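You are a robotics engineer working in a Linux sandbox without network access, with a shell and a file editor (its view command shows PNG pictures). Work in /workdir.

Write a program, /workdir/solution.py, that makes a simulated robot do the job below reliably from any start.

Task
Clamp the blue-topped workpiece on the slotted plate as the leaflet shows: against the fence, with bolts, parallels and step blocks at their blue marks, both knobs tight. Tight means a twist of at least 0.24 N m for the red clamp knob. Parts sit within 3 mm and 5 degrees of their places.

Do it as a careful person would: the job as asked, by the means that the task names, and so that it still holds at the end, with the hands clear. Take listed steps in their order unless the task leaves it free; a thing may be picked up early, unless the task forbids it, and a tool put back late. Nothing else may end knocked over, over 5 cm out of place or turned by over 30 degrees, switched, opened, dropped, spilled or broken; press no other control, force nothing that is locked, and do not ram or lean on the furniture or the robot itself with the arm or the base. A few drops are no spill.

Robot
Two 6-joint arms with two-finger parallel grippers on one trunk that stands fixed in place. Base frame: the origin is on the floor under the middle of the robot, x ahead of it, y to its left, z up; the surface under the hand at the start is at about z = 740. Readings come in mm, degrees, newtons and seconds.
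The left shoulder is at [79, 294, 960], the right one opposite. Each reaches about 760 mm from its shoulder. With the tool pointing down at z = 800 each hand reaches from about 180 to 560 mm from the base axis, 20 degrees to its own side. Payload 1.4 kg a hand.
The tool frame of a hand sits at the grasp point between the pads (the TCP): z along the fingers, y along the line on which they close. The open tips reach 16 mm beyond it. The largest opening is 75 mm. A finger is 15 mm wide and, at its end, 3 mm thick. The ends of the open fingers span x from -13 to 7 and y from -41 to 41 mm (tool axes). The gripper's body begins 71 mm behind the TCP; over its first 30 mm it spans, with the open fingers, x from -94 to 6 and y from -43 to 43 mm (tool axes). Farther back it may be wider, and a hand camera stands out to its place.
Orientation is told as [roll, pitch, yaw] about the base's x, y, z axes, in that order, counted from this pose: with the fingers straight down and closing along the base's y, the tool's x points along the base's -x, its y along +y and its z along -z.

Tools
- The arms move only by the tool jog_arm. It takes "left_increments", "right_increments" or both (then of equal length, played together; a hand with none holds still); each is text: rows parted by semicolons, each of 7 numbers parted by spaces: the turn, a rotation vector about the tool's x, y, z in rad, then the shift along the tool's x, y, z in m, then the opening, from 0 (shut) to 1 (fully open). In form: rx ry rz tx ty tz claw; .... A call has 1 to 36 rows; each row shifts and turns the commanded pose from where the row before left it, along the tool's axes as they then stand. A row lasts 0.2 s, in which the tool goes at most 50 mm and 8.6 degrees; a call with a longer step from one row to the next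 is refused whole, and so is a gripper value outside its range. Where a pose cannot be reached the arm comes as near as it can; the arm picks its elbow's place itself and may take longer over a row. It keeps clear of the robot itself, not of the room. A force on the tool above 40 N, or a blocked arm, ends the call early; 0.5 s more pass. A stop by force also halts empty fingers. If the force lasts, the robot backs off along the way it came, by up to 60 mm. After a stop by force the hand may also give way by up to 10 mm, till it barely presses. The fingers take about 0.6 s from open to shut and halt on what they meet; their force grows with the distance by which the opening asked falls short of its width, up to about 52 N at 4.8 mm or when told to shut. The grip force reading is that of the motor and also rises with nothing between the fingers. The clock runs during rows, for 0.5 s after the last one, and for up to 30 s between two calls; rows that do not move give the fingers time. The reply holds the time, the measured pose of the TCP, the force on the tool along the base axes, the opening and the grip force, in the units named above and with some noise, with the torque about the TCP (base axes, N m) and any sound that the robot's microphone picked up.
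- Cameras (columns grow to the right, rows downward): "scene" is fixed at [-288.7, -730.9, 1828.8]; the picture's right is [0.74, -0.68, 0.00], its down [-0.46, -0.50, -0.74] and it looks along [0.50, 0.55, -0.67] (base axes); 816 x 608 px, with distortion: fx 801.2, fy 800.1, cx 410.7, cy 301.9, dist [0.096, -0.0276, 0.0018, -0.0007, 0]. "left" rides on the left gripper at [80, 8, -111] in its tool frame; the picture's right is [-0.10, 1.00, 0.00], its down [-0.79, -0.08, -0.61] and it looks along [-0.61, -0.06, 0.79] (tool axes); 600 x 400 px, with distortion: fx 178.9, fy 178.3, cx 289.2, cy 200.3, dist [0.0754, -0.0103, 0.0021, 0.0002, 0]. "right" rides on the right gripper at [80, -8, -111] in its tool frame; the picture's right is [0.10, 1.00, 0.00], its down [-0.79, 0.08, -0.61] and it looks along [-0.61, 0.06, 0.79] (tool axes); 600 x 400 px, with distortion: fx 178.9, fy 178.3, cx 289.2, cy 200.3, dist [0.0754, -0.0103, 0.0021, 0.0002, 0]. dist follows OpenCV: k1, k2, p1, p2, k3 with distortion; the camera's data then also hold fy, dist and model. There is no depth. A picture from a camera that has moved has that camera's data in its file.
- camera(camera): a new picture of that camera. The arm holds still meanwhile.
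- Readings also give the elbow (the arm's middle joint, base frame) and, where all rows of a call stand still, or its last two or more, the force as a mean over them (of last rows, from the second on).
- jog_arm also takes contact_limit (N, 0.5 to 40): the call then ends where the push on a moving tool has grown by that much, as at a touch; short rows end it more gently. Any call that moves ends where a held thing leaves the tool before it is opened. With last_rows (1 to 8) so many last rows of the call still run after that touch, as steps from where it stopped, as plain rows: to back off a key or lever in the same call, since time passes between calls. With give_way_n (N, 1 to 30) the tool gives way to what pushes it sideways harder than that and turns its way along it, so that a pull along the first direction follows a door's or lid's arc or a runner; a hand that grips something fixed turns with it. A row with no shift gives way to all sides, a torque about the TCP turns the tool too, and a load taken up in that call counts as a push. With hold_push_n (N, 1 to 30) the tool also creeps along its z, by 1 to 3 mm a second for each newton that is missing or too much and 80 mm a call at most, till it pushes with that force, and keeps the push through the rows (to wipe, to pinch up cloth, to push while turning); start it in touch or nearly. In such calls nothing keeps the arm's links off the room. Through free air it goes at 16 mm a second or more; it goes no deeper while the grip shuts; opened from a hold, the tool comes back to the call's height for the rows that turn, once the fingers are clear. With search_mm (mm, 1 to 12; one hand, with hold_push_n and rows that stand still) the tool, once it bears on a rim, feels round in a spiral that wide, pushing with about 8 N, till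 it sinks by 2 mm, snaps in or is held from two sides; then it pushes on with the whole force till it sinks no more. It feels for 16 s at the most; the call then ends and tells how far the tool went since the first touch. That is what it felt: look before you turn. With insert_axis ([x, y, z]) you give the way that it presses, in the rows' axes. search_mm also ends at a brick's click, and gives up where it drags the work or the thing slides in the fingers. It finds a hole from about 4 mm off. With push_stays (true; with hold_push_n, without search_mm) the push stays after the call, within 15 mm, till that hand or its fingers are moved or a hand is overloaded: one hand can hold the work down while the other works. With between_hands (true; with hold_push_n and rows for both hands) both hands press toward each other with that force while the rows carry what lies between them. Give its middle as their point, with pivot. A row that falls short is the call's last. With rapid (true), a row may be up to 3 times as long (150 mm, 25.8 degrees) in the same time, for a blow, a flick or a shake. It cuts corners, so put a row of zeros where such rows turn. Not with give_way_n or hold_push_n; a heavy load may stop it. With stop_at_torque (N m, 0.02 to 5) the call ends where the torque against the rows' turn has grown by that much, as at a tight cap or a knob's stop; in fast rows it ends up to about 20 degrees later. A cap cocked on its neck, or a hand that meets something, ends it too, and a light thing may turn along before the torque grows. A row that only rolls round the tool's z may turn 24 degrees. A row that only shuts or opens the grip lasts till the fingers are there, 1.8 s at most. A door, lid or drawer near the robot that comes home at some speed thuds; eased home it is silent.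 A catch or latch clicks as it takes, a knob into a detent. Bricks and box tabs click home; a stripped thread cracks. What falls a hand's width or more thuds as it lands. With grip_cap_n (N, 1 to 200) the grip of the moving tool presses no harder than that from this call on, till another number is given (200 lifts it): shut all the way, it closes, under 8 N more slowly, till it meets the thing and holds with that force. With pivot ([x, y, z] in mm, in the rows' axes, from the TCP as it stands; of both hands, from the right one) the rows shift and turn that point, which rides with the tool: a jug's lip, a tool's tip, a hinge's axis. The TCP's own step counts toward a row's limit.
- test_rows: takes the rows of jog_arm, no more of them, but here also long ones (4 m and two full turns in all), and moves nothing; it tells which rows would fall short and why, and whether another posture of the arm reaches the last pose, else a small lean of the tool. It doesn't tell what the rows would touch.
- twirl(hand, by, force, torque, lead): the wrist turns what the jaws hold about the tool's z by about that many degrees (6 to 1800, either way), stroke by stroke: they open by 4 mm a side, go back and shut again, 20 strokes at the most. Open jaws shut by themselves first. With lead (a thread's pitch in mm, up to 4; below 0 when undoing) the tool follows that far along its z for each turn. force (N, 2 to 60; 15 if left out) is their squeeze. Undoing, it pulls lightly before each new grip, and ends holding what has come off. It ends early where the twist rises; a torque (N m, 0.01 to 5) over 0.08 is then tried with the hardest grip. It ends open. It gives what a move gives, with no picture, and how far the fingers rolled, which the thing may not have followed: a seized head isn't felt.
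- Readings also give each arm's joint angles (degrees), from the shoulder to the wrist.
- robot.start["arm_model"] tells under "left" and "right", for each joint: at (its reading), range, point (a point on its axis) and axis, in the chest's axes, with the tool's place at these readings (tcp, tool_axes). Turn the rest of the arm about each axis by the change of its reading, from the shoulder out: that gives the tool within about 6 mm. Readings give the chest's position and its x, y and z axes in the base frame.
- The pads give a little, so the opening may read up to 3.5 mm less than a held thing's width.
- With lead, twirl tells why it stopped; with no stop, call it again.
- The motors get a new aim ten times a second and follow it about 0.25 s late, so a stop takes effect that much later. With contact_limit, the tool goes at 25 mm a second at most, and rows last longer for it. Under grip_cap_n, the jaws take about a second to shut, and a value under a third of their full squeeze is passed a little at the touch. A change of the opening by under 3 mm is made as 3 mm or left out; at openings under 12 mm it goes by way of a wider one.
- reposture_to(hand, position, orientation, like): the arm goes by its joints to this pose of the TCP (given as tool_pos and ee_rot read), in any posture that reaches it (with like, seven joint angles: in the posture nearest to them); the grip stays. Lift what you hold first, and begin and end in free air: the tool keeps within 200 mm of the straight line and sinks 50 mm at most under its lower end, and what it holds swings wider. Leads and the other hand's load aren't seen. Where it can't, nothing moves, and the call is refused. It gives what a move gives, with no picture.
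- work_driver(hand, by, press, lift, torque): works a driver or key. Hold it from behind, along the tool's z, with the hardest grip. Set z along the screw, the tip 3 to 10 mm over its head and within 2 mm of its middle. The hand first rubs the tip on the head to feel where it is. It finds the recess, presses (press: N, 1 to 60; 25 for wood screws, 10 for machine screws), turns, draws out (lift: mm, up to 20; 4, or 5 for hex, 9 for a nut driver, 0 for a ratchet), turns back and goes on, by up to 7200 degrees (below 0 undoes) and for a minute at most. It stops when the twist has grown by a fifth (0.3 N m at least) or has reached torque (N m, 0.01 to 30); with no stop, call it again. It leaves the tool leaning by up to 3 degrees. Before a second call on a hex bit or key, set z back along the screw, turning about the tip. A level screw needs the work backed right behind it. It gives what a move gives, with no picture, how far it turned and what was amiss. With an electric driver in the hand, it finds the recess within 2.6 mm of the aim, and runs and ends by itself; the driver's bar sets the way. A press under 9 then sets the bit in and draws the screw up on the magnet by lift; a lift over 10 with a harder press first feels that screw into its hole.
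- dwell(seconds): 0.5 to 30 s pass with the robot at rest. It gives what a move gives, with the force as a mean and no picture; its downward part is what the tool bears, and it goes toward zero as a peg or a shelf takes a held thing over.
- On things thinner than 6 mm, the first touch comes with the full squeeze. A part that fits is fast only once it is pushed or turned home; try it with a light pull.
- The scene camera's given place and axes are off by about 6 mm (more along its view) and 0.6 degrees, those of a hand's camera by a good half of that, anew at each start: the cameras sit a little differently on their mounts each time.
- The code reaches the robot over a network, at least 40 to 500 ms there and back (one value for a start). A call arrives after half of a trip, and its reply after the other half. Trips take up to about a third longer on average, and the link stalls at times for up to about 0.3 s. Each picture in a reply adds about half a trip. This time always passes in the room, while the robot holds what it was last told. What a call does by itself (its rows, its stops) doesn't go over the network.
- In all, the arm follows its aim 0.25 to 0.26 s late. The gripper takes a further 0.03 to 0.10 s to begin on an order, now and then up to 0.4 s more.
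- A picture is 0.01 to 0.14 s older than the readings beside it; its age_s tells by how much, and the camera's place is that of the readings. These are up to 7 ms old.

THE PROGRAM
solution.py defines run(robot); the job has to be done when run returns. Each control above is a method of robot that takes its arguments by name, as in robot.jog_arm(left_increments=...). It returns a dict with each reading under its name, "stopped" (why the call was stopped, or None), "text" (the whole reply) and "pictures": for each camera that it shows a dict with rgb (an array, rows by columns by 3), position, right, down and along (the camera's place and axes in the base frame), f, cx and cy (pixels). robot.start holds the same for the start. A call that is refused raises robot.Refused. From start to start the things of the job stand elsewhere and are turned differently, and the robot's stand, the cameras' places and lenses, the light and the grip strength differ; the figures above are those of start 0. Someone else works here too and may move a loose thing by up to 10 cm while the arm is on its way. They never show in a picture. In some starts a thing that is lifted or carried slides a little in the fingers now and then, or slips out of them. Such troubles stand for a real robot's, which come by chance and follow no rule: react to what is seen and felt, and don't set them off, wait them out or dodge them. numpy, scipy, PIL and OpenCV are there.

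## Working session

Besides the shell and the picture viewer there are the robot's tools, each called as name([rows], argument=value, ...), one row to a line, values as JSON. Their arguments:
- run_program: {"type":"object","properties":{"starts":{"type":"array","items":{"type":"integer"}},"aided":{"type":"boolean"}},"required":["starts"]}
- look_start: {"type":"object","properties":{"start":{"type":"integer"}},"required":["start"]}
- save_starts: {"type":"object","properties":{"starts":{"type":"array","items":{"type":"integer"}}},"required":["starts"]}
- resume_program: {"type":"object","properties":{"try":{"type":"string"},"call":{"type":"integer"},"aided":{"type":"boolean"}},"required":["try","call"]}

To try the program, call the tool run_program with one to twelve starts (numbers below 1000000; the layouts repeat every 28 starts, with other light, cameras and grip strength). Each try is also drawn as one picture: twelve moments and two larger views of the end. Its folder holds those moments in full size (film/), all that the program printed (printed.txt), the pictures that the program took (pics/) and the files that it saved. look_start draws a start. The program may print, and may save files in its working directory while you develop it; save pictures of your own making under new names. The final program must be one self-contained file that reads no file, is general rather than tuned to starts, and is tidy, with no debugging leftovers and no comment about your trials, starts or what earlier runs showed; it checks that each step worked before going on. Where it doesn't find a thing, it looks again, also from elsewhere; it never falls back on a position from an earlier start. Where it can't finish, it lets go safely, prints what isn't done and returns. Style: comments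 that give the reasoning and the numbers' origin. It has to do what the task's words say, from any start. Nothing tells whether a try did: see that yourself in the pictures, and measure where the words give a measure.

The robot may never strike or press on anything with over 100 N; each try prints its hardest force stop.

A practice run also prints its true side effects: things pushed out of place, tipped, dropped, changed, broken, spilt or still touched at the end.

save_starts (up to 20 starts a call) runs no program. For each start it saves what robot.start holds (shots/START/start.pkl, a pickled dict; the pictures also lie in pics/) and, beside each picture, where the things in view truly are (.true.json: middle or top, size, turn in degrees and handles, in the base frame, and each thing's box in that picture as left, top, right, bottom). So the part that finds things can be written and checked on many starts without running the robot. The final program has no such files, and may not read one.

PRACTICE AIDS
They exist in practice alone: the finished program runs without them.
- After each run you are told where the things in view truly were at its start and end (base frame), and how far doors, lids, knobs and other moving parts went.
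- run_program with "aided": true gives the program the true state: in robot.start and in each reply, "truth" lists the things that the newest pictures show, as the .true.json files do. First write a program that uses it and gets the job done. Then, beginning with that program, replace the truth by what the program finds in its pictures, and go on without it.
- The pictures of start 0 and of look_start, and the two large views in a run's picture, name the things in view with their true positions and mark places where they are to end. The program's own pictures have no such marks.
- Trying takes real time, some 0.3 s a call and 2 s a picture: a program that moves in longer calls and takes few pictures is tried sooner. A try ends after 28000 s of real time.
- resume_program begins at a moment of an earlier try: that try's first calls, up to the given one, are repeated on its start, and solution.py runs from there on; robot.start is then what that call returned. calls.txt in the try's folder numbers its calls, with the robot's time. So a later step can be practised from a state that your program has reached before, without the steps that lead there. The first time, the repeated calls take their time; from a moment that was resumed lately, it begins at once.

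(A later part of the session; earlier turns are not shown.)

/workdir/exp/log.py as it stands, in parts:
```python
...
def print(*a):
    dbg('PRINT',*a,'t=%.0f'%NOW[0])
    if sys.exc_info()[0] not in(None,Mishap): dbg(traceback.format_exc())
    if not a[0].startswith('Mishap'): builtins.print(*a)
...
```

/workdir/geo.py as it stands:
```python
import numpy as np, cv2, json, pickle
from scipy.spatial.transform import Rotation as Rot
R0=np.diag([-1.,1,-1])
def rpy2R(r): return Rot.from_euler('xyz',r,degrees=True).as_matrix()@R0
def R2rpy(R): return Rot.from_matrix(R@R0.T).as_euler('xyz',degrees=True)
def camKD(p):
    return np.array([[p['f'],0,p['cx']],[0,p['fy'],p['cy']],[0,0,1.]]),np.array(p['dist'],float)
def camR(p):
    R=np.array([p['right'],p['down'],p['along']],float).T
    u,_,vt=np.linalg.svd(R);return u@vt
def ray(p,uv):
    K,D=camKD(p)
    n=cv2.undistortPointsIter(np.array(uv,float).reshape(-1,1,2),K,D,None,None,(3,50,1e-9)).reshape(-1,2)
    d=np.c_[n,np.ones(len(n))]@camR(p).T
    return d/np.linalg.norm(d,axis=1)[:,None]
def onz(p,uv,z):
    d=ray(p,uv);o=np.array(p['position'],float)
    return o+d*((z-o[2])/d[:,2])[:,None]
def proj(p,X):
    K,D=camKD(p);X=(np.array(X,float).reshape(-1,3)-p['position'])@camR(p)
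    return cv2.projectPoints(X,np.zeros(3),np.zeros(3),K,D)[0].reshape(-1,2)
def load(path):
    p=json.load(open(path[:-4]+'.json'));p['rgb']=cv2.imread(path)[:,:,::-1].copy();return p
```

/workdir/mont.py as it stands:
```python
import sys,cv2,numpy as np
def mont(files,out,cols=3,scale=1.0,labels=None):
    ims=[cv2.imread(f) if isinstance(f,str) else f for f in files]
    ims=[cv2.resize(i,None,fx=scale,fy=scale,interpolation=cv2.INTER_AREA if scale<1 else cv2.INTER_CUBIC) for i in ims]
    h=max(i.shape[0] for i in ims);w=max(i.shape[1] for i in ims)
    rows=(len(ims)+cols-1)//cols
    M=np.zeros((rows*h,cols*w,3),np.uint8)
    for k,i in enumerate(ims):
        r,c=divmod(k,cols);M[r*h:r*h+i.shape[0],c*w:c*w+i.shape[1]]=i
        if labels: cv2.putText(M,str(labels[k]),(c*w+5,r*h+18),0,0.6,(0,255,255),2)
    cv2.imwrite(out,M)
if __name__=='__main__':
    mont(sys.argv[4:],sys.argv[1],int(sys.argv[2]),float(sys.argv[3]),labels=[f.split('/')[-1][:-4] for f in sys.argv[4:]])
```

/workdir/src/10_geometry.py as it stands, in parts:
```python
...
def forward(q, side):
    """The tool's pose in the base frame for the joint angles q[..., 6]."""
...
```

```bash
cd /workdir; cat src/50_arm.py; grep -n "PARALLEL" src/35_parts.py
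```

```text
# ---------------------------------------------------------------- where a hand truly is

def gravity_load(q):
    """Rough torques (N m) that the arm's weight puts on shoulder, elbow and wrist."""
    upper, lower, hand = np.moveaxis(np.radians(np.cumsum(q[..., 1:4], -1)), -1, 0)
    wrist = 1.8 * np.sin(hand)
    elbow = wrist + 5.4 * np.sin(lower - 0.24)
    return np.stack([elbow + 9.3 * np.sin(upper), elbow, wrist], -1)


def friction(q):
    """By how many degrees each joint trails its command; most of all the loaded shoulder."""
    return np.array([0.2, 0.35 + 0.045 * abs(gravity_load(q)[0]), 0.4, 0.28, 0.43, 0.37])


class Calibration:
    """Kalman filter for the difference between an arm's readings and its true pose.

    Every picture that shows the plate or the fingers refines it. What the model leaves
    unexplained goes into a local term, which fades as the joints move on.
    """

    BASE, OFFSET, CAMERA = slice(0, 6), slice(6, 12), slice(12, 18)
    SAG, LASH, LOCAL = slice(18, 21), slice(21, 27), slice(27, 33)
    LOCAL_SPREAD = np.array([0.07, 0.07, 0.07, 0.12, 0.12, 0.12])
    FLOOR = np.diag([0.1, 0.1, 0.1, 0.03, 0.03, 0.03]) ** 2  # no picture is trusted beyond this
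    ROUGH_PLATE = shift(430, 0, 740 - TABLE)

    def __init__(self, side):
        self.side = side
        self.state = np.zeros(33)
        self.state[self.SAG] = 0.05, 0.02, 0.25
        self.state[self.LASH] = -0.12, 0, 0, 0, -0.05, 0
        self.covariance = np.diag(np.r_[
            200, 200, 10, 0.3, 0.3, 3,
            0.3, 1.5, 1.5, 3, 3, 3,
            2, 2, 4.5, 0.3, 0.3, 0.3,
            0.03, 0.05, 0.15,
            0.08, 0.02, 0.02, 0.03, 0.05, 0.05,
            self.LOCAL_SPREAD] ** 2)

    def base(self, state=None):
        return twist((self.state if state is None else state)[self.BASE]) @ inv(self.ROUGH_PLATE)

    def mount(self, state=None):
        state = self.state if state is None else state
        return CAMERA_MOUNT[self.side] @ twist(state[self.CAMERA])

    def error(self, q, play, state):
        sag = np.zeros(np.shape(q))
        sag[..., 1:4] = state[self.SAG] * gravity_load(q)
        return state[self.OFFSET] + state[self.LOCAL] + state[self.LASH] * play + sag

    def tool(self, q, play=0, state=None):
        state = self.state if state is None else state
        return self.base(state) @ forward(q + self.error(q, play, state), self.side)

    def joints(self, tool, play=0):
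        """The readings at which the tool truly is at the given pose or poses."""
        true = backward(inv(self.base()) @ tool, self.side)
        return true - self.error(true - self.error(true, play, self.state), play, self.state)

    def fade(self, travel):
        keep = np.ones(len(self.state))
        keep[self.LOCAL] = np.exp(-travel / 80)
        self.state *= keep
        self.covariance *= np.outer(keep, keep)
        fresh = (1 - keep[self.LOCAL] ** 2) * self.LOCAL_SPREAD ** 2
        self.covariance[self.LOCAL, self.LOCAL] += np.diag(fresh)

    def doubt(self, predict):
        """One-sigma twists of a predicted pose, as the columns of a matrix."""
        slope = jacobian(predict, self.state)
        return np.linalg.cholesky(slope @ self.covariance @ slope.T + self.FLOOR)

    def absorb(self, predict, pose, information):
        """Take in a measured pose; `predict` gives that pose for any state."""
        noise = inv(information + 1e-4 * np.eye(6)) + self.FLOOR
        state = self.state
        for _ in range(3):
            slope = jacobian(predict, state)
            gain = self.covariance @ slope.T @ inv(slope @ self.covariance @ slope.T + noise)
            miss = untwist(inv(predict(state)) @ pose) + slope @ (state - self.state)
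            state = self.state + gain @ miss
        self.state = state
        self.covariance = self.covariance - gain @ slope @ self.covariance
        self.covariance = (self.covariance + self.covariance.T) / 2


# ---------------------------------------------------------------- driving an arm

class Mishap(Exception):
    """A step did not go as planned; the message tells how."""


class Arm:
    """Drives one arm in joint space, making up for the friction in its joints.

    A joint stays put until its command leads by its `friction`, and then moves in jerks of a
    few tenths of a degree. So moves add that lead, and `settle` trims what is left.
    """

    FROM_REST = np.array([0.9, 1.1, 0.9, 0.8, 0.75, 0.7])  # the share of it that a trim needs
    JERK = 0.1
    MOST_BIAS = np.array([1, 2, 2, 3, 3, 1.5])  # a step block held far out bends a joint so far
    # The elbow is no use for trimming: near full reach it turns far for little effect.
    SUBSETS = grid([0, 1], [0, 1], [0], [0, 1], [0, 1], [0, 1])[1:].astype(bool)
    SHOULDER_LIFT = 1  # the joint that moves a hand most nearly up and down

    def __init__(self, robot, name):
        self.robot, self.name = robot, name
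        self.side = 1 if name == "left" else -1
        self.model = Calibration(self.side)
        self.q, self.play = None, np.zeros(6)
        self.read(robot.start)
        self.command = self.q.copy()
        self.lead = np.zeros(6)  # from -1 to 1: which way each joint's friction is taken up
        self.bias = np.zeros(6)  # what the command needs besides, mostly for weight
        self.claw = min(self.opening / MAX_OPENING, 1.0)
        self.load, self.hold = None, None  # the thing in the fingers and its pose there
        self.width = 0.0  # its width; the pads give, so the opening reads less
        self.brown = np.zeros(3)  # the table's colour in this hand's camera
        self.failures = []  # the joint angles at which something has gone wrong

    def read(self, reply):
        self.reply = reply
        self.opening = reply[self.name + "_grip_width"]
        # The joint angles are rounded to 0.1 degrees; the tool's pose tells them more finely.
        q = np.delete(reply[self.name + "_joint angles"], 2)
        pose = shift(*reply[self.name + "_tool_pos"])
        pose[:3, :3] = Rotation.from_euler("xyz", reply[self.name + "_ee_rot"], True).as_matrix()
        self.note(q, pose @ FINGERS_DOWN, 30)

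    def note(self, q, pose, trust):
        """Take new joint angles, drawn towards a pose of the tool; the more, the less `trust`."""
        weight = np.array([10, 10, 10, 18, 18, 18])
        slope = jacobian(lambda x: forward(x, self.side), q) * weight[:, None]
        miss = untwist(inv(forward(q, self.side)) @ pose) * weight
        q = q + np.linalg.solve(slope.T @ slope + trust ** 2 * np.eye(6), slope.T @ miss)
        if self.q is not None:
            self.model.fade(abs(q - self.q).sum())
            self.play = (self.play + (q - self.q) / 0.15).clip(-1, 1)
        self.q = q

    def fail(self, message):
        """A mishap that the present posture may be to blame for."""
        self.failures.append(self.q)
        return Mishap(message)

    def distrust(self, q):
        """A cost for postures like those that have failed before."""
        return sum(2.5 * np.exp(-(abs(np.nan_to_num(q) - bad).max(-1) / 15) ** 2) for bad in self.failures)

    @property
    def tool(self):
        return self.model.tool(self.q, self.play)

    @property
    def shoulder(self):
        return apply(self.model.base(), SHOULDER[None] * [1, self.side, 1])[0]

    def joints(self, tool):
        return self.model.joints(tool, self.play)

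    def steps(self, path):
        poses = forward(np.array(path), self.side)
        return untwist(inv(poses[:-1]) @ poses[1:])

    def send(self, commands):
        """Play rows of joint commands."""
        path = [self.command]
        for command, step in zip(commands, self.steps([self.command, *commands])):
            # A row may go 50 mm and 8.6 degrees.
            parts = int(max(norm(step[:3]) / 46, norm(step[3:]) / 8)) + 1
            path += list(np.linspace(path[-1], command, parts + 1)[1:])
        for first in range(1, len(path), 36):
            chunk = path[first:first + 36]
            steps = self.steps([self.command, *chunk])
            rows = [[*np.radians(step[3:]), *step[:3] / 1000, self.claw] for step in steps]
            text = "; ".join(" ".join(f"{number:.8f}" for number in row) for row in rows)
            try:
                self.read(self.robot.jog_arm(**{self.name + "_increments": text}))
            except self.robot.Refused as refusal:
                raise Mishap(f"a move of the {self.name} arm was refused") from refusal
            self.command = np.array(chunk[-1])
            if self.reply["stopped"] or "out of reach" in self.reply["text"]:
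                raise self.halt(f"the {self.name} arm was stopped ({self.reply['stopped'] or 'out of reach'})")

    def synchronise(self):
        """Tell the robot its commanded pose outright; as a sum of rows it creeps by millimetres."""
        pose = forward(self.command, self.side)
        angles = Rotation.from_matrix((pose @ FINGERS_DOWN)[:3, :3]).as_euler("xyz", True)
        with contextlib.suppress(self.robot.Refused):
            self.read(self.robot.reposture_to(
                hand=self.name, position=pose[:3, 3].tolist(), orientation=angles.tolist(),
                like=np.insert(self.command, 2, 0).tolist()))

    def halt(self, message):
        """After a move that ended early, start afresh from where the arm is."""
        self.command, self.lead, self.bias = self.q.copy(), np.zeros(6), np.zeros(6)
        self.synchronise()
        return self.fail(message)

    def rows(self, waypoints, step):
        """Joint commands through the waypoints, at most `step` mm or step / 5 degrees a row."""
        path = [self.q]
        for goal in waypoints:
            start = path[-1]
            moves = self.steps(np.linspace(start, goal, 9))
            size = max(norm(moves[:, :3], axis=1).max(), 5 * norm(moves[:, 3:], axis=1).max())
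            path += list(np.linspace(start, goal, int(8 * size / step) + 2)[1:])
        commands = []
        for before, after in zip(path, path[1:]):
            self.lead = (self.lead + (after - before) / 0.15).clip(-1, 1)
            commands.append(after + self.bias + self.lead * friction(after))
        return commands

    def follow(self, waypoints, step=30, free=True):
        """Go through joint waypoints. Moves in free air also teach the bias."""
        commands = self.rows(waypoints, step)
        self.send(commands + commands[-1:])
        if free:
            if norm(self.steps([self.q, waypoints[-1]]) * [1, 1, 1, 5, 5, 5]) > 40:
                raise self.halt(f"the {self.name} arm fell short of its aim")
            self.bias = (self.bias + 0.7 * (waypoints[-1] - self.q)).clip(-self.MOST_BIAS, self.MOST_BIAS)

    def line(self, goal, step=12, free=True):
        """Go straight to a tool pose."""
        start = self.tool
        move = untwist(inv(start) @ goal)
        shares = np.linspace(0, 1, int(norm(move * [1, 1, 1, 3, 3, 3]) / 12) + 2)[1:]
        path = self.joints(np.array([start @ twist(move * share) for share in shares]))
        if joint_room(path).min() < 0:
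            raise Mishap(f"a pose is out of the {self.name} arm's reach")
        self.follow(path, step, free)

    def miss(self, goal, point):
        """Shift of a point of the tool, and turn, that would bring the tool to `goal`."""
        now = self.tool
        turned = untwist(goal @ inv(now))[3:]
        return np.r_[apply(goal, point[None])[0] - apply(now, point[None])[0], turned]

    def slope(self, point, q):
        """Shift of a point of the tool, and turn, for a degree of each joint; in the columns."""
        axes = np.kron(np.eye(2), self.model.tool(q)[:3, :3])
        return axes @ jacobian(lambda x: self.model.tool(x) @ shift(*point), q)

    def settle(self, goal, slack, point, on_arc=False):
        """Trim the joints until a point of the tool is within `slack` (a twist) of the goal.

        Each joint that is moved adds a jerk's worth of scatter, so the fewest and gentlest
        joints that can take up the error are used, and the slack grows from trim to trim. With
        `on_arc`, the sideways error is counted from the arc that `sink` will follow. Returns
        whether the tool was there already.
        """
        slope, across = self.slope(point, self.q), np.eye(6)
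        if on_arc:
            across[:, Z] = -slope[:, self.SHOULDER_LIFT] / slope[Z, self.SHOULDER_LIFT]
        across /= np.array(slack)[:, None]
        slope = across @ slope
        for trims in range(10):
            miss = across @ self.miss(goal, point)
            options = []
            for used in self.SUBSETS:
                change = np.zeros(6)
                few = slope[:, used]
                change[used] = np.linalg.solve(few.T @ few + np.eye(used.sum()), few.T @ miss)
                scatter = (few ** 2).sum() * self.JERK ** 2
                options.append((((miss - slope @ change) ** 2).sum() + scatter, change))
            left, change = min(options, key=lambda option: option[0])
            if abs(miss).max() < 1 + 0.07 * trims or left > 0.85 * miss @ miss:
                return trims == 0
            change = change.clip(-2, 2).round(3)
            lead = np.where(change == 0, self.lead, np.sign(change))
            aim = self.command + 0.85 * change + (lead - self.lead) * self.FROM_REST * friction(self.q)
            self.lead = lead
            self.send([aim, aim])
            if (abs(aim - self.q - self.bias) > friction(self.q) + 1.5).any():
                self.relax()  # something holds the hand back; trims would only wind the arm up
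                break
        return False

    def relax(self):
        """Stop pressing, so that the hand does not spring when it comes free."""
        self.lead = np.zeros(6)
        self.send([self.q + self.bias])

    def up_the_arc(self, tool, point, height):
        """The pose from which `sink` lowers a point of the tool by `height`, to the pose `tool`."""
        q = self.joints(tool)
        q[self.SHOULDER_LIFT] += height / self.slope(point, q)[Z, self.SHOULDER_LIFT]
        return self.model.tool(q, self.play)

    def sink(self, point, distance, spare):
        """Lower a point of the tool by `distance` at least, aiming `spare` further; or raise it.

        Only one joint turns. The way is a little aslant, but the other joints, eased of their
        lead, stay stuck, so no jerk leads off it. If it ends short, some more lead tells a touch
        from a stuck joint.
        """
        def height():
            return self.tool[Z] @ np.r_[point, 1]

        joint, way, level = self.SHOULDER_LIFT, np.sign(distance + spare), height() - distance
        per_mm = -1 / self.slope(point, self.q)[Z, joint]
        aim = self.command - self.lead * self.FROM_REST * friction(self.q)
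        aim[joint] = (self.q + self.bias + way * friction(self.q))[joint] + per_mm * (distance + spare)
        self.lead = way * np.eye(6)[joint]
        self.send([*np.linspace(self.command, aim, int(abs(distance + spare) / 2) + 3)[1:], aim])
        for _ in range(2):
            if way * (height() - level) > 0:
                self.send([self.command + 0.3 * self.lead] * 2)

    def grip(self, opening):
        """Set the fingers' opening and give them time to get there."""
        self.claw = float(np.clip(opening / MAX_OPENING, 0, 1))
        self.send([self.command] * 2)

    def picture(self):
        """A new picture. It comes without readings, but its camera's place tells the joints."""
        picture = self.robot.camera(camera=self.name)["pictures"][self.name]
        pose = shift(*picture["position"])
        axes = np.c_[picture["right"], picture["down"], picture["along"]]
        pose[:3, :3] = Rotation.from_matrix(axes).as_matrix()
        self.note(self.q, pose @ inv(CAMERA_MOUNT[self.side]), 2)
        return picture
239:WORKPIECE, PARALLEL, BLOCK, STRAP = workpiece(), parallel(), step_block(), strap()
```

```bash
cd /workdir; awk '/STEP parallel 1/{f=1} f' runs/046_start164/dbg.txt | grep -vE "   wind|!! send" | cut -c1-230 | sed -n 18,110p
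```

```text
     load s=0.76 n=58 [ 0.4  0.1  0.1  0.  -0.7  0.6] d2=4
     load s=0.74 n=59 [ 0.5  0.   0.5 -0.  -1.1  0.6] d2=8
   see_load  (66.4 319.5 21.4 yaw 93.2 tilt 0.3) err [2.4 0.5 0.4] yaw -1 T1
    snap 103 l t=697 plate n=865 s=0.86 [-1.4 -1.4 -0.2 -0.   0.1 -0.2]
     load s=0.80 n=58 [0.1 0.  0.1 0.  0.2 0. ] d2=0
     load s=0.78 n=59 [ 0.  -0.   0.2  0.   0.1  0. ] d2=1
   see_load  (-14.9 21.9 35.1 yaw 90.4 tilt 0.7) err [ 1.2 -0.1 -0.9] yaw -1 T1
    snap 104 l t=701 plate n=838 s=0.83 [-0.1 -0.8  0.2 -0.  -0.1 -0.1]
     load s=0.80 n=57 [ 0.4  0.   0.1 -0.2 -0.2 -0.2] d2=2
     load s=0.80 n=57 [ 0.3 -0.   0.4 -0.2 -0.4 -0.2] d2=3
   see_load  (-9.9 16.3 4.3 yaw 89.1 tilt 0.6) err [ 2.  -0.7 -0.7] yaw -1
     settle 6 [-1.19  1.18 -1.75  0.33  1.    0.15] ()
    snap 105 l t=710 plate n=843 s=0.84 [ 0.8 -0.1  1.5  0.  -0.2  0. ]
     load s=0.83 n=53 [ 0.3  0.   0.1 -0.1 -0.1 -0.2] d2=2
     load s=0.83 n=53 [ 0.2  0.   0.4 -0.1  0.  -0.1] d2=2
   see_load  (-8.9 14.5 3.7 yaw 89.4 tilt 1.5) err [ 2.  -0.4 -0.3] yaw -1 T1
     settle 3 [-0.17  0.66 -2.35  0.42  0.99 -0.18] ()
    snap 106 l t=714 plate n=846 s=0.83 [-0.2  0.  -0.   0.   0.   0. ]
     load s=0.81 n=53 [ 0.1  0.   0.1 -0.1 -0.1 -0.2] d2=1
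     load s=0.80 n=53 [ 0.1 -0.   0.2 -0.1 -0.3 -0.2] d2=2
   see_load  (-9.0 15.1 5.1 yaw 89.8 tilt 1.7) err [ 1.8 -0.8 -0.9] yaw -0 T1
     settle 2 [ 0.57 -1.03  1.21 -0.2   0.84  0.18] ()
  approach ->0.0 (-12.7 20.9 0.0 yaw 89.9 tilt 0.9) F [-2.7, 3.5, 2.2]
    snap 107 l t=719 plate n=822 s=0.83 [ 0.1  0.7 -0.9  0.   0.1  0.2]
  feel_load (-12.6 18.7 0.6 yaw 89.7 tilt 1.0) err [-0.8 -0.4  0.6] yaw -0 T1
  touch_down off 1.4 (-12.6 18.7 0.6 yaw 89.7 tilt 1.0) aim (-12.2 20.0 0.0 yaw 90.0 tilt 0.0)
    snap 108 l t=721 plate n=834 s=0.83 [ 1.6  0.9  0.8  0.  -0.1  0.2]
     load s=0.79 n=58 [ 0.1  0.   0.  -0.1  0.2  0.1] d2=1
     load s=0.79 n=58 [ 0.1  0.   0.2 -0.1  0.2  0.1] d2=1
   see_load  (-10.7 16.4 3.5 yaw 89.7 tilt 0.9) err [-0.8  0.5  0.5] yaw -0
     settle 9 [ 1.9  -1.39  1.36 -0.06 -0.06  0.17] ()
    snap 109 l t=733 plate n=827 s=0.83 [0.3 0.5 0.2 0.1 0.  0. ]
     load s=0.82 n=58 [ 0.  -0.   0.1 -0.1  0.3  0. ] d2=1
     load s=0.82 n=58 [-0.  -0.   0.1 -0.1  0.4  0. ] d2=1
   see_load  (-10.6 17.8 1.5 yaw 89.6 tilt 0.5) err [-0.7 -0.1  0.5] yaw -0
     settle 6 [ 1.11 -1.05  0.86  0.34 -0.11 -0.15] ()
    snap 110 l t=742 plate n=836 s=0.83 [-0.4 -0.3 -0.5 -0.   0.1 -0. ]
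     load s=0.87 n=58 [ 0.2 -0.   0.  -0.2  0.2  0.1] d2=1
     load s=0.87 n=58 [ 0.1 -0.   0.1 -0.2  0.2  0.1] d2=1
   see_load  (-10.4 16.6 2.2 yaw 89.8 tilt 0.9) err [-0.4 -0.2  0.2] yaw -0 T1
     settle 1 [ 0.6  -0.7  -0.46  0.4  -0.05 -0.07] ()
  approach ->1.1 (-12.1 19.7 1.1 yaw 90.0 tilt 0.7) F [-5.1, 4.4, 5.7]
    snap 111 l t=749 plate n=825 s=0.83 [-0.1  0.2 -1.   0.   0.1  0. ]
  feel_load (-10.2 16.5 0.3 yaw 89.7 tilt 0.8) err [-0.3 -0.4  0.3] yaw -0 T1
  touch_down off 4.0 (-10.2 16.5 0.3 yaw 89.7 tilt 0.8) aim (-12.2 20.0 0.0 yaw 90.0 tilt 0.0)
    snap 112 l t=750 plate n=825 s=0.84 [ 1.1  0.5  1.3  0.  -0.1  0.1]
     load s=0.80 n=58 [-0.  -0.   0.  -0.1  0.2  0.1] d2=0
     load s=0.80 n=58 [-0.  -0.   0.1 -0.1  0.3  0.1] d2=0
   see_load  (-10.4 17.2 1.0 yaw 89.6 tilt 0.7) err [-0.4  0.3  1. ] yaw -0 T1
     settle 9 [ 1.39  0.04  0.13  0.57 -0.45  0.24] ()
    snap 113 l t=762 plate n=837 s=0.83 [-0.2  0.  -0.1  0.   0.  -0. ]
     load s=0.83 n=58 [ 0.2  0.   0.  -0.1  0.1  0.1] d2=1
     load s=0.84 n=58 [ 0.1  0.   0.2 -0.1  0.1  0.1] d2=1
   see_load  (-10.6 16.1 2.7 yaw 89.4 tilt 1.1) err [-0.6  0.2  0.7] yaw -1 T1
     settle 4 [ 0.73  0.03  0.37  0.7  -0.36 -0.  ] ()
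    snap 114 l t=768 plate n=831 s=0.84 [ 0.5 -0.1  0.9 -0.  -0.1  0.1]
     load s=0.84 n=58 [ 0.   0.   0.  -0.   0.1  0.1] d2=0
     load s=0.84 n=58 [-0.   0.   0.1 -0.   0.2  0.1] d2=0
   see_load  (-10.6 15.9 1.6 yaw 89.6 tilt 1.2) err [-0.6  0.   0.6] yaw -0 T1
     settle 7 [ 1.74 -0.83  0.44  0.47 -0.6   0.3 ] ()
  approach ->0.8 (-13.0 19.7 0.8 yaw 89.7 tilt 0.8) F [-5.7, 5.4, 1.8]
    snap 115 l t=780 plate n=825 s=0.83 [-0.7  0.1 -1.4  0.1  0.2 -0. ]
  feel_load (-10.1 16.6 0.2 yaw 89.3 tilt 0.8) err [-0.1 -0.3  0.2] yaw -1 T1
  touch_down off 4.0 (-10.1 16.6 0.2 yaw 89.3 tilt 0.8) aim (-12.2 20.0 0.0 yaw 90.0 tilt 0.0)
    snap 116 l t=782 plate n=828 s=0.84 [ 0.6 -0.1  1.2 -0.1 -0.1  0.1]
     load s=0.84 n=58 [ 0.1 -0.   0.  -0.   0.1  0. ] d2=0
     load s=0.84 n=58 [ 0.  -0.   0.1 -0.   0.2  0.1] d2=0
   see_load  (-10.4 17.9 1.0 yaw 89.5 tilt 0.7) err [-0.4  0.   1. ] yaw -1 T1
     settle 5 [ 0.52 -0.4  -0.04  0.62 -0.68 -0.02] ()
    snap 117 l t=789 plate n=837 s=0.83 [ 0.3 -0.1  0.3  0.  -0.  -0. ]
     load s=0.82 n=53 [ 0.  -0.   0.  -0.1 -0.1  0. ] d2=0
     load s=0.82 n=54 [ 0.1 -0.   0.1 -0.1  0.1  0.1] d2=0
   see_load  (-10.1 16.3 2.4 yaw 89.7 tilt 1.2) err [-0.1  0.5  0.4] yaw -0 T1
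     settle 6 [ 2.27 -0.09  0.23  0.47 -0.83  0.27] ()
    snap 118 l t=797 plate n=840 s=0.83 [-0.3  0.4 -0.3  0.   0.1  0. ]
     load s=0.84 n=58 [ 0.  -0.   0.  -0.1  0.2  0.1] d2=0
     load s=0.84 n=58 [-0.  -0.   0.1 -0.1  0.2  0.1] d2=0
   see_load  (-10.4 16.7 2.8 yaw 89.6 tilt 1.0) err [-0.3 -0.1 -0.2] yaw -0 T1
     settle 6 [ 1.32 -0.74  0.46  0.25 -0.73  0.1 ] ()
  approach ->1.0 (-12.2 20.7 1.0 yaw 90.0 tilt 0.6) F [-5.4, 4.3, 3.9]
    snap 119 l t=810 plate n=826 s=0.83 [-0.4  0.  -1.2  0.   0.1 -0. ]
  feel_load (-9.9 18.1 0.2 yaw 89.6 tilt 0.4) err [0.1 0.2 0.2] yaw -0 T1
  touch_down off 2.9 (-9.9 18.1 0.2 yaw 89.6 tilt 0.4) aim (-12.2 20.0 0.0 yaw 90.0 tilt 0.0)
     grip 23.6 -> 23.2
    snap 120 l t=816 plate n=898 s=0.86 [ 0.6  0.2  0.7 -0.  -0.   0. ]
     sight c=0.47 s=0.80 n=83
   track parallel (-10.2 18.5 0.0 yaw 89.8 tilt 0.0) moved [-1.7 -1.4  0.   0.   0.  -0.2] err [-0.2  0.5  0. ] yaw -0
    snap 121 l t=822 plate n=564 s=0.81 [-0.1  0.5  0.  -0.3  0.2  0.2]
    snap 122 l t=828 plate n=707 s=0.84 [-0.4 -0.7 -0.3 -0.   0.1 -0.1]
  review parallel (-10.1 18.7 -0.1 yaw 89.6 tilt 0.1) err [-0.1  0.7 -0.1] yaw -0
    snap 123 r t=842 plate n=503 s=0.85 [-0.1  0.6  0.1  0.1 -0.   0. ]
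    snap 124 r t=847 plate n=448 s=0.79 [-0.4  0.2 -0.2  0.1  0.2 -0. ]
  review parallel (-11.7 -19.5 0.0 yaw 90.5 tilt 0.1) err [ 0.3 -0.5  0. ] yaw 0
```

```bash
cd /workdir; ls runs/046_start164 | head -30; grep -n "" runs/046_start164/calls.txt | sed -n 440,480p | cut -c1-260; cat exp/log.py; cat ql.py
```

```text
calls.txt
check.pkl
dbg.txt
film
film.png
log.pkl
pics
printed.txt
solution.py
440:440 740.5 s jog_arm
441:441 741.8 s jog_arm
442:442 742.1 s camera
443:443 743.7 s jog_arm
444:444 746.0 s jog_arm
445:445 747.2 s jog_arm
446:446 748.6 s jog_arm
447:447 748.9 s camera
448:448 750.5 s jog_arm
449:449 750.9 s camera
450:450 752.4 s jog_arm
451:451 753.7 s jog_arm
452:452 755.0 s jog_arm
453:453 756.2 s jog_arm
454:454 757.5 s jog_arm
455:455 758.8 s jog_arm
456:456 760.1 s jog_arm
457:457 761.4 s jog_arm
458:458 762.5 s jog_arm
459:459 762.8 s camera
460:460 764.4 s jog_arm
461:461 765.7 s jog_arm
462:462 767.0 s jog_arm
463:463 768.3 s jog_arm
464:464 768.6 s camera
465:465 770.1 s jog_arm
466:466 771.4 s jog_arm
467:467 772.8 s jog_arm
468:468 774.1 s jog_arm
469:469 775.4 s jog_arm
470:470 776.7 s jog_arm
471:471 777.9 s jog_arm
472:472 779.9 s jog_arm
473:473 780.3 s camera
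474:474 781.8 s jog_arm
475:475 782.2 s camera
476:476 783.7 s jog_arm
477:477 785.0 s jog_arm
478:478 786.3 s jog_arm
479:479 787.6 s jog_arm
480:480 788.9 s jog_arm
import pickle, builtins, time as _time, traceback, functools
_f=open('dbg.txt','w')
np.set_printoptions(precision=2,suppress=True,linewidth=220)
def dbg(*a): builtins.print(*a,file=_f,flush=True)
SNAPS=[];_n=[0];TRUTH={};CALLS=[0];NOW=[0.]
class Spy:
    """counts calls, keeps truth"""
    def __init__(s,r): s._r=r;s.start=r.start;s.Refused=r.Refused;s._note(r.start)
    def _note(s,rep):
        NOW[0]=rep.get('time_s',NOW[0])
        if rep.get('truth'): TRUTH['last']=rep['truth']
        for t in rep.get('truth') or []: TRUTH[t['name'],tuple(t['centre'])]=t
    def __getattr__(s,n):
        if n.startswith('_'): raise AttributeError(n)
        f=getattr(s._r,n)
        def g(**kw):
            CALLS[0]+=1;rep=f(**kw);s._note(rep);return rep
        return g
_pic=Arm.picture
def _picture(self):
    _n[0]+=1;return _pic(self)
Arm.picture=_picture
_snap=Rig.snap;_PF=[None];_F=Fit.__init__
def _Fw(self,views,shape,*a,**k):
    _F(self,views,shape,*a,**k)
    if shape is PLATE_MARKS: _PF[0]=self
Fit.__init__=_Fw
def _snapw(self,arm,**kw):
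    v=_snap(self,arm,**kw);v.n=_n[0];v.plate=_PF[0]
    SNAPS.append(dict(n=_n[0],call=CALLS[0],name=arm.name,pose=v.pose,tool=arm.tool,opening=arm.opening,base=arm.model.base(),q=arm.q,play=arm.play,locked=v.locked,hold=arm.hold,brown=arm.brown.copy(),load=arm.load and arm.load.kind.name,things=[(t.kind.name,t.pose) for t in self.bench.things],fixtures={n:self.bench.fixtures.get(s) for n,s in(('board',BOARD),('leaflet',LEAFLET))},truth=TRUTH.get('last')))
    dbg('    snap',_n[0],arm.name[0],'t=%.0f'%NOW[0],'plate n=%d s=%.2f'%(v.plate.count,v.plate.support),untwist(v.plate.pose).round(1) if v.locked else 'UNLOCKED')
    return v
Rig.snap=_snapw
def dump(**kw): pickle.dump(dict(snaps=SNAPS,truth=[v for k,v in TRUTH.items() if k!='last'],**kw),open('log.pkl','wb'))
_send=Arm.send;_last=['']
_halt=Arm.halt
def _haltw(self,m):
    _last[0]=[l for l in self.reply['text'].split('\n') if not l.startswith(('left_','right_','time_s','chest')) and l.strip()];dbg('  !! HALT',m,self.q,_last[0]);return _halt(self,m)
Arm.halt=_haltw
def _sendw(self,commands,**kw):
    _from=self.command.copy()
    try: _send(self,commands,**kw)
    except Mishap as e: dbg('  !! MISHAP',e,self.q,'from',_from,'to',commands[-1],_last[0]);raise
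    extra=[l for l in self.reply['text'].split('\n') if not l.startswith(('left_','right_','time_s','chest','left joints allow','right joints allow','stops so far')) and l.strip()]
    if extra or abs(self.q-commands[-1]).max()>4: dbg('  !! send',self.name,(self.q-commands[-1]),self.q,extra,self.reply[self.name+'_force'],'t=%.0f'%NOW[0])
Arm.send=_sendw
def P6(p): return 'None' if p is None else '(%.1f %.1f %.1f yaw %.1f tilt %.1f)'%(*p[:3,3],np.degrees(np.arctan2(p[1,0],p[0,0])),np.degrees(np.arccos(np.clip(p[2,2],-1,1))))
def vs_truth(rig,thing,pose=None):
    pose=thing.pose if pose is None else pose
    if pose is None or 'last' not in TRUTH: return ''
    T=[t for t in true_things(TRUTH['last'],plate_origin(rig.arms[0].model.base())) if t.kind is thing.kind]
    if not T: return 'truth?'
    m=thing.kind.middle(pose);t=min(T,key=lambda t:norm(t.middle-m))
    return 'err %s yaw %.0f%s'%((m-t.middle).round(1),thing.kind.gap(t.pose,pose)[5],' T%d'%t.tilt if t.tilt else '')
_sightings=Scout.sightings
def _sightingsw(self,views,kind,*a,**k):
    S=_sightings(self,views,kind,*a,**k);dbg('   sightings',kind.name,[v.n for v in views][-3:],' | '.join('%.2f+%.2f %s'%(s.contrast,s.fit.support,s.middle.round()) for s in S[:4]));return S
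Scout.sightings=_sightingsw
_inspect=Scout.inspect
def _inspectw(self,t,*a):
    _inspect(self,t,*a);dbg('  inspect',t.kind.name,P6(t.pose),vs_truth(self.rig,t),'cpu %.0f'%_time.process_time())
Scout.inspect=_inspectw
LOGQ=[]
def _wrap(cls,name,after,before=None):
    f=getattr(cls,name)
    def g(self,*a,**k):
        if before: before(self,*a,**k)
        r=f(self,*a,**k);after(self,r,*a,**k);return r
    setattr(cls,name,g)
_wrap(Arm,'send',lambda s,r,*a,**k:LOGQ.append((NOW[0],s.side,*s.command,*s.q,*s.reply[s.name+'_force'],*s.reply[s.name+'_wrist_torque'],s.opening,s.reply[s.name+'_gripper_force'],*s.bias,*s.lead)))
SYNC=[]
_wrap(Arm,'synchronise',lambda s,r:SYNC.append((NOW[0],s.side,*s.command,*s._q0,*s.q)),lambda s:setattr(s,'_q0',s.q))
_c0=[0]
def _b(s,*a,**k): _c0[0]=CALLS[0]
_wrap(Arm,'settle',lambda s,r,goal,slack,point,*a,**k:dbg('     settle',CALLS[0]-_c0[0],s.miss(goal,point),a),_b)
_wrap(Arm,'grip',lambda s,r,o:dbg('     grip %.1f -> %.1f'%(o,s.opening)))
def _tb(s,t,*a,**k): s._p=t.pose
_wrap(Handler,'track',lambda s,r,t,*a:dbg('   track',t.kind.name,P6(t.pose),'moved',t.kind.gap(s._p,t.pose).round(1),vs_truth(s.rig,t)),_tb)
_S=Sighting.__init__
def _Sw(self,views,*a,**k):
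    _S(self,views,*a,**k)
    if len(views)==1 and sys._getframe(1).f_code.co_name=='track': dbg('     sight c=%.2f s=%.2f n=%d'%(self.contrast,self.fit.support,self.fit.count))
import sys
Sighting.__init__=_Sw
_wrap(Handler,'fit_load',lambda s,f,arm,v,*sp:(lambda g:dbg('     load s=%.2f n=%d'%(f.support,f.count),untwist(inv(arm.tool)@f.pose@inv(arm.hold)).round(1),'d2=%.0f'%(g@f.information@g)))(untwist(inv(arm.tool@arm.hold)@f.pose)))
_wrap(Handler,'see_load',lambda s,r,arm,**k:dbg('   see_load','SLID' if r else '',P6(arm.tool@arm.hold),vs_truth(s.rig,arm.load,arm.tool@arm.hold)))
_wrap(Handler,'feel_load',lambda s,r,arm,pose,*a,**k:dbg('  feel_load',P6(arm.tool@arm.hold),vs_truth(s.rig,arm.load,arm.tool@arm.hold)))
_wrap(Handler,'approach',lambda s,r,arm,pose,*a,**k:dbg('  approach ->%.1f'%s.height(arm,pose),P6(arm.tool@arm.hold),'F',arm.reply[arm.name+'_force']))
def _pk(s,t,m):
    tl=m.start@inv(m.hold);dbg(' pick',t.kind.name,m.arm.name,'cost %.1f w %.0f'%(m.cost,m.width),'tilt %.0f'%np.degrees(np.arccos(-tl[2,2])),'q',m.arm.joints(tl).round(),'hold',untwist(m.hold).round(),'to',P6(m.end))
_wrap(Handler,'straddle',lambda *a:None,_pk)
_wrap(Handler,'push',lambda s,r,arm,*a,**k:dbg('  push short',r.round(1),P6(arm.tool@arm.hold)))
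_wrap(Scout,'review',lambda s,r,T,*a,**k:[dbg('  review',t.kind.name,P6(t.pose),vs_truth(s.rig,t)) for t in T])
_wrap(Job,'do',lambda s,r,kind,end,*a:dbg('DONE',kind.name,end,(kind,end) in s.placed and P6(s.placed[kind,end].pose),'call',CALLS[0],'t=%.0f cpu %.0f'%(NOW[0],_time.process_time())),lambda s,kind,end,*a:dbg('STEP',kind.name,end))
_wrap(Handler,'touch_down',lambda s,r,arm,pose,*a:dbg('  touch_down off %.1f'%r,P6(arm.tool@arm.hold),'aim',P6(pose)))
_wrap(Winder,'swing',lambda s,r,a,b,free=False,corrected=False:free or dbg('   wind %d'%b,'miss',s.arm.miss(s.tool(b),Handler.PAD_MIDDLE).round(1),'F',s.arm.reply[s.arm.name+'_force'],'T',s.arm.reply[s.arm.name+'_wrist_torque'],'w',s.arm.opening))
def print(*a):
    dbg('PRINT',*a,'t=%.0f'%NOW[0])
    if sys.exc_info()[0] not in(None,Mishap): dbg(traceback.format_exc())
    if not a[0].startswith('Mishap'): builtins.print(*a)
CHECK={};RESUME=None
FIX=dict(plate=PLATE,board=BOARD,leaflet=LEAFLET,beam=BEAM,tall=TALL_ZONE,lz=LEAFLET_ZONE);FIXN={v:k for k,v in FIX.items()}
def save_state(job,name):
    b=job.bench
    CHECK[name]=dict(call=CALLS[0],n=_n[0],arms=[dict({k:v for k,v in vars(a).items() if k in('q','play','command','lead','bias','claw','brown','width')},state=a.model.state,cov=a.model.covariance) for a in job.rig.arms],
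      things=[t.pose for t in b.things],placed={(k.name,e):b.things.index(t) for (k,e),t in job.placed.items()},litter=np.packbits(b.litter),fixtures={FIXN[s]:p for s,p in b.fixtures.items() if s in FIXN},zones={FIXN[s]:p for s,p in b.zones.items() if s in FIXN})
    CHECK[name]=pickle.loads(pickle.dumps(CHECK[name]));pickle.dump(CHECK,open('check.pkl','wb'))
def load_state(job,S):
    b=job.bench;K={k.name:k for k in Bench.PARTS}
    for a,s in zip(job.rig.arms,S['arms']):
        a.model.state=s.pop('state');a.model.covariance=s.pop('cov');vars(a).update(s)
    for t,p in zip(b.things,S['things']): t.pose=p
    job.placed.update({(K[k],e):b.things[i] for (k,e),i in S['placed'].items()})
    b.litter=np.unpackbits(S['litter'])[:b.litter.size].reshape(b.litter.shape)>0
    b.fixtures={FIX[k]:p for k,p in S['fixtures'].items()};b.zones={FIX[k]:p for k,p in S['zones'].items()};b.begun=True;CALLS[0]=S['call']
    for k,e,g,_ in job.steps():
        if (k,e) not in job.placed: break
        job.placed[k,e].goal=g;job.placed[k,e].last_known=job.placed[k,e].pose
_do=Job.do
def _dow(self,kind,end,*a):
    save_state(self,'%s%d'%(kind.name,end));_do(self,kind,end,*a);save_state(self,'last')
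Job.do=_dow
def run(robot):
    job=Job(Spy(robot))
    if RESUME: load_state(job,pickle.loads(RESUME));job.scout.survey=lambda:None
    try: job.run()
    except Exception: dbg(traceback.format_exc());builtins.print(traceback.format_exc()[-100:])
    finally: dump(q=np.array(LOGQ),sync=np.array(SYNC))
# ql.py run t0 t1 : fingertip position (approx, by the nearest snap's calibration), joint lag, force, torque
from dev import *
L=pickle.load(open(f'/workdir/runs/{sys.argv[1]}/log.pkl','rb'));Q=L['q']
T=[float(l.split()[1]) for l in open(f'/workdir/runs/{sys.argv[1]}/calls.txt')]
for r in Q[(Q[:,0]>=float(sys.argv[2]))&(Q[:,0]<=float(sys.argv[3]))]:
    side=int(r[1]);s=min((s for s in L['snaps'] if (s['name']=='left')==(side>0)),key=lambda s:abs(s['q']-r[8:14]).max()+abs(T[min(s['call'],len(T))-1]-r[0])/50)
    m=Calibration(side);m.state[:6]=untwist(s['base']@m.ROUGH_PLATE);m.state[6:12]=backward(inv(s['base'])@s['tool'],side)-s['q']-m.error(s['q'],0,m.state*np.r_[np.ones(6),np.zeros(6),np.ones(21)])
    t=m.tool(r[8:14]);c=m.tool(r[2:8])
    print('%.0f'%r[0],'tip',(t@[0,0,16,1])[:3].round(1),'lag',(r[2:8]-r[8:14]).round(1),'F',r[14:17].round(0),'T',r[17:20],'w %.1f f %.0f'%tuple(r[20:22]))
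```

```bash
cd /workdir; export OMP_NUM_THREADS=1; cat > tmp/a.py <<'E'
from dev import *
np.set_printoptions(precision=2,suppress=True,linewidth=200)
L=pickle.load(open('/workdir/runs/046_start164/log.pkl','rb'));Q=L['q']
T=[float(l.split()[1]) for l in open('/workdir/runs/046_start164/calls.txt')]
ev=[(r[0],'jog',r[8:14],r[2:8],r[14:17]) for r in Q if 719<r[0]<783]
ev+=[(T[s['call']-1],'pic',s['q'],None,None) for s in L['snaps'] if 719<T[s['call']-1]<783]
for t,k,q,c,F in sorted(ev,key=lambda e:e[0]):
    print('%.1f'%t,k,q,forward(q,1)[:3,3],'' if c is None else (c-q),'' if F is None else F)
E
python - < tmp/a.py
```

```text
719.3 jog [ 49.09  32.46 106.19  20.92 108.21  48.1 ] [354.51  -7.93 801.23] [-0.03  0.86 -0.62  0.01  0.23  0.1 ] [-2.7  3.5  2.2]
719.7 pic [ 48.71  33.11 105.52  20.77 108.    47.66] [358.25  -8.56 799.81]  
721.4 jog [ 48.51  32.27 105.43  21.43 107.31  47.9 ] [357.99  -9.26 805.34] [-0.47 -1.   -0.69 -0.37 -0.35 -0.21] [-0.1 -0.8 -2.9]
721.8 pic [ 48.17  32.98 104.74  21.25 107.16  47.52] [361.74  -9.95 803.59]  
723.3 jog [ 48.37  32.21 105.42  21.51 107.23  47.89] [358.5   -8.55 805.7 ] [-0.32 -1.05 -0.68 -0.05  0.69  0.13] [-0.8 -0.5 -2.4]
724.6 jog [ 48.31  32.3  105.61  21.2  107.2   47.9 ] [358.63  -8.2  804.5 ] [-0.26  0.84 -0.87 -0.66  0.85  0.11] [-0.5 -0.9  1.9]
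725.9 jog [ 48.28  32.5  105.61  21.1  107.2   47.88] [358.68  -7.85 803.1 ] [-0.23  0.72 -0.87 -0.95  1.02  0.14] [-2.6  1.   1.1]
727.2 jog [ 48.29  32.69 105.59  21.1  107.31  48.  ] [358.59  -7.51 801.89] [-0.24  0.53 -0.86 -1.26  1.12  0.02] [-2.7  1.7 -0.6]
728.5 jog [ 48.24  32.59 105.5   21.21 107.38  47.49] [359.33  -7.08 802.97] [-0.19 -1.35 -0.76 -1.66  1.21 -0.07] [-1.6  0.1 -3.7]
729.8 jog [ 48.28  32.59 105.41  21.31 107.4   47.72] [359.23  -7.52 803.27] [-0.24 -1.44 -0.67 -2.07  1.35  0.31] [-0.3  0.  -4.2]
731.1 jog [ 48.29  32.55 105.43  21.3  107.42  47.72] [359.22  -7.59 803.48] [-0.25 -1.4  -0.69 -2.36  1.45  0.31] [-0.1 -1.6 -2.8]
732.4 jog [ 48.29  32.54 105.43  21.3  107.42  47.72] [359.23  -7.6  803.56] [-0.25 -1.39 -0.69 -2.68  1.56  0.31] [-0.6  0.8 -3.9]
733.4 jog [ 48.32  32.59 105.49  21.29 107.29  47.62] [358.52  -7.57 802.9 ] [-0.19 -0.34 -0.16 -0.73  0.25 -0.02] [ 2.1 -3.3 -1.5]
733.8 pic [ 47.96  33.24 104.76  21.26 107.09  47.25] [362.08  -8.15 801.54]  
735.3 jog [ 48.27  32.28 105.42  21.63 107.31  47.5 ] [358.72  -7.06 805.04] [-0.14 -1.29 -0.1  -0.44  0.23  0.09] [-1.2  1.8 -2.6]
736.6 jog [ 48.29  32.35 105.51  21.4  107.1   47.5 ] [358.35  -7.77 804.36] [-0.16  0.54 -0.18 -1.19 -0.12  0.09] [-1.8 -0.1  0.7]
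737.9 jog [ 48.27  32.41 105.54  21.22 107.    47.49] [358.41  -8.09 803.89] [-0.14  0.48 -0.22 -1.44 -0.16  0.1 ] [-0.7 -1.   1. ]
739.2 jog [ 48.29  32.48 105.52  21.22 107.01  47.69] [358.33  -8.26 803.47] [-0.16  0.4  -0.2  -1.75 -0.17  0.27] [-2.3  2.4  1.2]
740.5 jog [ 48.29  32.48 105.51  21.21 107.01  47.89] [358.41  -8.54 803.57] [-0.16  0.4  -0.19 -2.02 -0.17  0.13] [-1.   0.6  0.9]
741.8 jog [ 48.33  32.5  105.5   21.2  107.    47.9 ] [358.23  -8.78 803.5 ] [-0.2   0.39 -0.18 -2.26 -0.16  0.12] [-2.6  2.5  0.2]
742.1 pic [ 47.99  33.17 104.82  21.05 106.84  47.5 ] [361.85  -9.53 801.95]  
743.7 jog [ 48.21  32.42 105.4   21.28 107.01  47.81] [359.21  -8.49 804.45] [-0.08 -1.58 -0.08 -1.37  0.69  0.21] [-0.4 -1.1 -2.8]
746.0 jog [ 48.3   32.8  105.62  20.82 106.99  47.7 ] [358.32  -8.51 801.18] [-0.17  1.38 -0.3  -1.13  0.38  0.06] [-3.6  2.7  3.1]
747.2 jog [ 48.3   32.79 105.66  20.78 106.99  47.7 ] [358.25  -8.45 801.1 ] [-0.17  1.69 -0.34 -1.09  0.38  0.06] [-1.9  1.3  4.3]
748.6 jog [ 48.36  32.92 105.52  20.91 107.07  47.8 ] [358.15  -8.66 800.71] [-0.23  1.86 -0.2  -1.22  0.3  -0.04] [-5.1  4.4  5.7]
748.9 pic [ 48.01  33.59 104.81  20.81 106.87  47.4 ] [361.74  -9.42 799.23]  
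750.5 jog [ 48.22  32.7  105.4   21.2  107.02  47.68] [358.91  -8.1  802.51] [-0.28 -1.16 -0.4  -0.03  0.77  0.24] [-0.2 -2.8 -3.4]
750.9 pic [ 47.84  33.34 104.79  21.02 106.84  47.25] [362.59  -8.46 800.91]  
752.4 jog [ 48.19  32.31 105.4   21.7  107.1   47.91] [358.59  -7.2  804.82] [-0.25 -1.19 -0.4   0.05  0.84  0.12] [ 0.5 -0.7 -3.7]
753.7 jog [ 48.14  32.48 105.49  21.49 107.09  47.61] [358.65  -6.65 803.38] [-0.21  0.53 -0.48 -0.78  0.1  -0.19] [-4.6  2.6  0.5]
755.0 jog [ 48.1   32.89 105.21  21.51 106.91  47.69] [358.92  -7.33 801.68] [-0.17  0.12 -0.21 -1.28  0.27  0.39] [-2.1  0.4  0.7]
756.2 jog [ 48.09  32.61 105.18  21.59 106.91  47.52] [359.38  -7.64 803.72] [-0.16 -1.62 -0.18 -1.6   0.28 -0.03] [ 0.7 -2.2 -4.1]
757.5 jog [ 48.09  32.64 105.14  21.62 106.91  47.52] [359.43  -7.7  803.73] [-0.16 -1.64 -0.13 -1.92  0.28 -0.02] [-1.4  0.2 -3.9]
758.8 jog [ 48.12  32.36 105.12  21.62 106.68  47.5 ] [359.38  -8.95 805.73] [-0.18 -1.37 -0.11 -2.19  0.51 -0.  ] [ 1.8 -3.  -1.4]
760.1 jog [ 48.15  32.47 105.35  21.28 106.68  47.52] [359.01  -8.8  804.26] [-0.21  0.5  -0.34 -2.1   1.29 -0.02] [-1.1 -1.8  1.8]
761.4 jog [ 48.13  32.48 105.35  21.28 106.69  47.51] [359.08  -8.71 804.18] [-0.2   0.49 -0.34 -2.28  1.41 -0.02] [-1.   0.3  1.2]
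762.5 jog [ 48.14  32.47 105.35  21.29 106.5   47.4 ] [358.6   -9.02 804.16] [-0.29 -0.32 -0.47 -0.45  0.46 -0.01] [-2.9  2.2 -0.6]
762.8 pic [ 47.79  33.11 104.71  21.17 106.37  47.04] [362.2   -9.34 802.62]  
764.4 jog [ 48.11  32.22 105.3   21.78 106.9   47.61] [358.92  -7.38 805.76] [-0.26 -1.19 -0.42 -0.18  0.74  0.11] [ 1.4 -2.6 -2.9]
765.7 jog [ 48.11  32.32 105.41  21.59 106.8   47.69] [358.6   -7.52 804.74] [-0.25  0.72 -0.53 -0.96  0.06  0.03] [ 0.5 -0.6  0.9]
767.0 jog [ 48.14  32.71 105.39  21.39 106.78  47.72] [358.32  -7.63 802.22] [-0.28  0.44 -0.51 -1.23 -0.02  0.  ] [-1.9  2.4  1. ]
768.3 jog [ 48.07  32.51 105.41  21.12 106.52  47.68] [359.17  -8.93 803.78] [-0.21 -1.3  -0.53 -1.24  0.24  0.04] [ 1.8 -4.  -3. ]
768.6 pic [ 47.78  33.19 104.7   21.02 106.39  47.3 ] [362.59  -9.8  802.23]  
770.1 jog [ 48.08  32.2  105.38  21.38 106.59  47.61] [359.25  -8.79 805.91] [-0.23 -1.34 -0.49 -0.41  1.2   0.12] [ 1.  -3.8 -3.1]
771.4 jog [ 48.12  32.29 105.49  21.28 106.58  47.31] [358.62  -8.38 804.81] [-0.27  0.49 -0.6  -1.05  1.21 -0.19] [-1.   0.1  1.2]
772.8 jog [ 48.09  32.31 105.44  21.32 106.59  47.2 ] [358.84  -8.16 804.81] [-0.24  0.46 -0.56 -1.41  1.31 -0.08] [-3.   2.   0.3]
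774.1 jog [ 48.09  32.39 105.43  21.32 106.61  47.2 ] [358.85  -8.05 804.37] [-0.24  0.39 -0.54 -1.73  1.43 -0.09] [-3.1  2.6  0.3]
775.4 jog [ 48.09  32.41 105.41  21.31 106.61  47.21] [358.91  -8.12 804.3 ] [-0.23  0.37 -0.53 -2.02  1.56 -0.09] [-3.4  3.5 -0.2]
776.7 jog [ 48.08  32.4  105.4   21.3  106.61  47.33] [359.01  -8.29 804.41] [-0.23  0.37 -0.52 -2.3   1.69 -0.21] [-2.1  1.1  1.1]
777.9 jog [ 48.08  32.4  105.39  21.4  106.49  47.31] [358.58  -8.29 804.39] [-0.28 -0.33 -0.45 -0.54  0.39 -0.12] [-4.2  3.4 -0.2]
779.9 jog [ 48.07  32.95 105.2   21.38 106.5   47.29] [358.51  -8.   801.29] [-0.26  1.04 -0.27 -0.52  0.39 -0.1 ] [-5.7  5.4  1.8]
780.3 pic [ 47.77  33.62 104.51  21.25 106.33  46.97] [361.97  -8.94 799.76]  
781.8 jog [ 47.99  32.72 105.09  21.8  106.71  47.5 ] [359.15  -7.06 803.12] [-0.02 -1.31 -0.23 -0.26  1.26  0.52] [ 1.1 -2.1 -3.2]
782.2 pic [ 47.69  33.38 104.43  21.67 106.56  47.11] [362.51  -7.77 801.5 ]  
```

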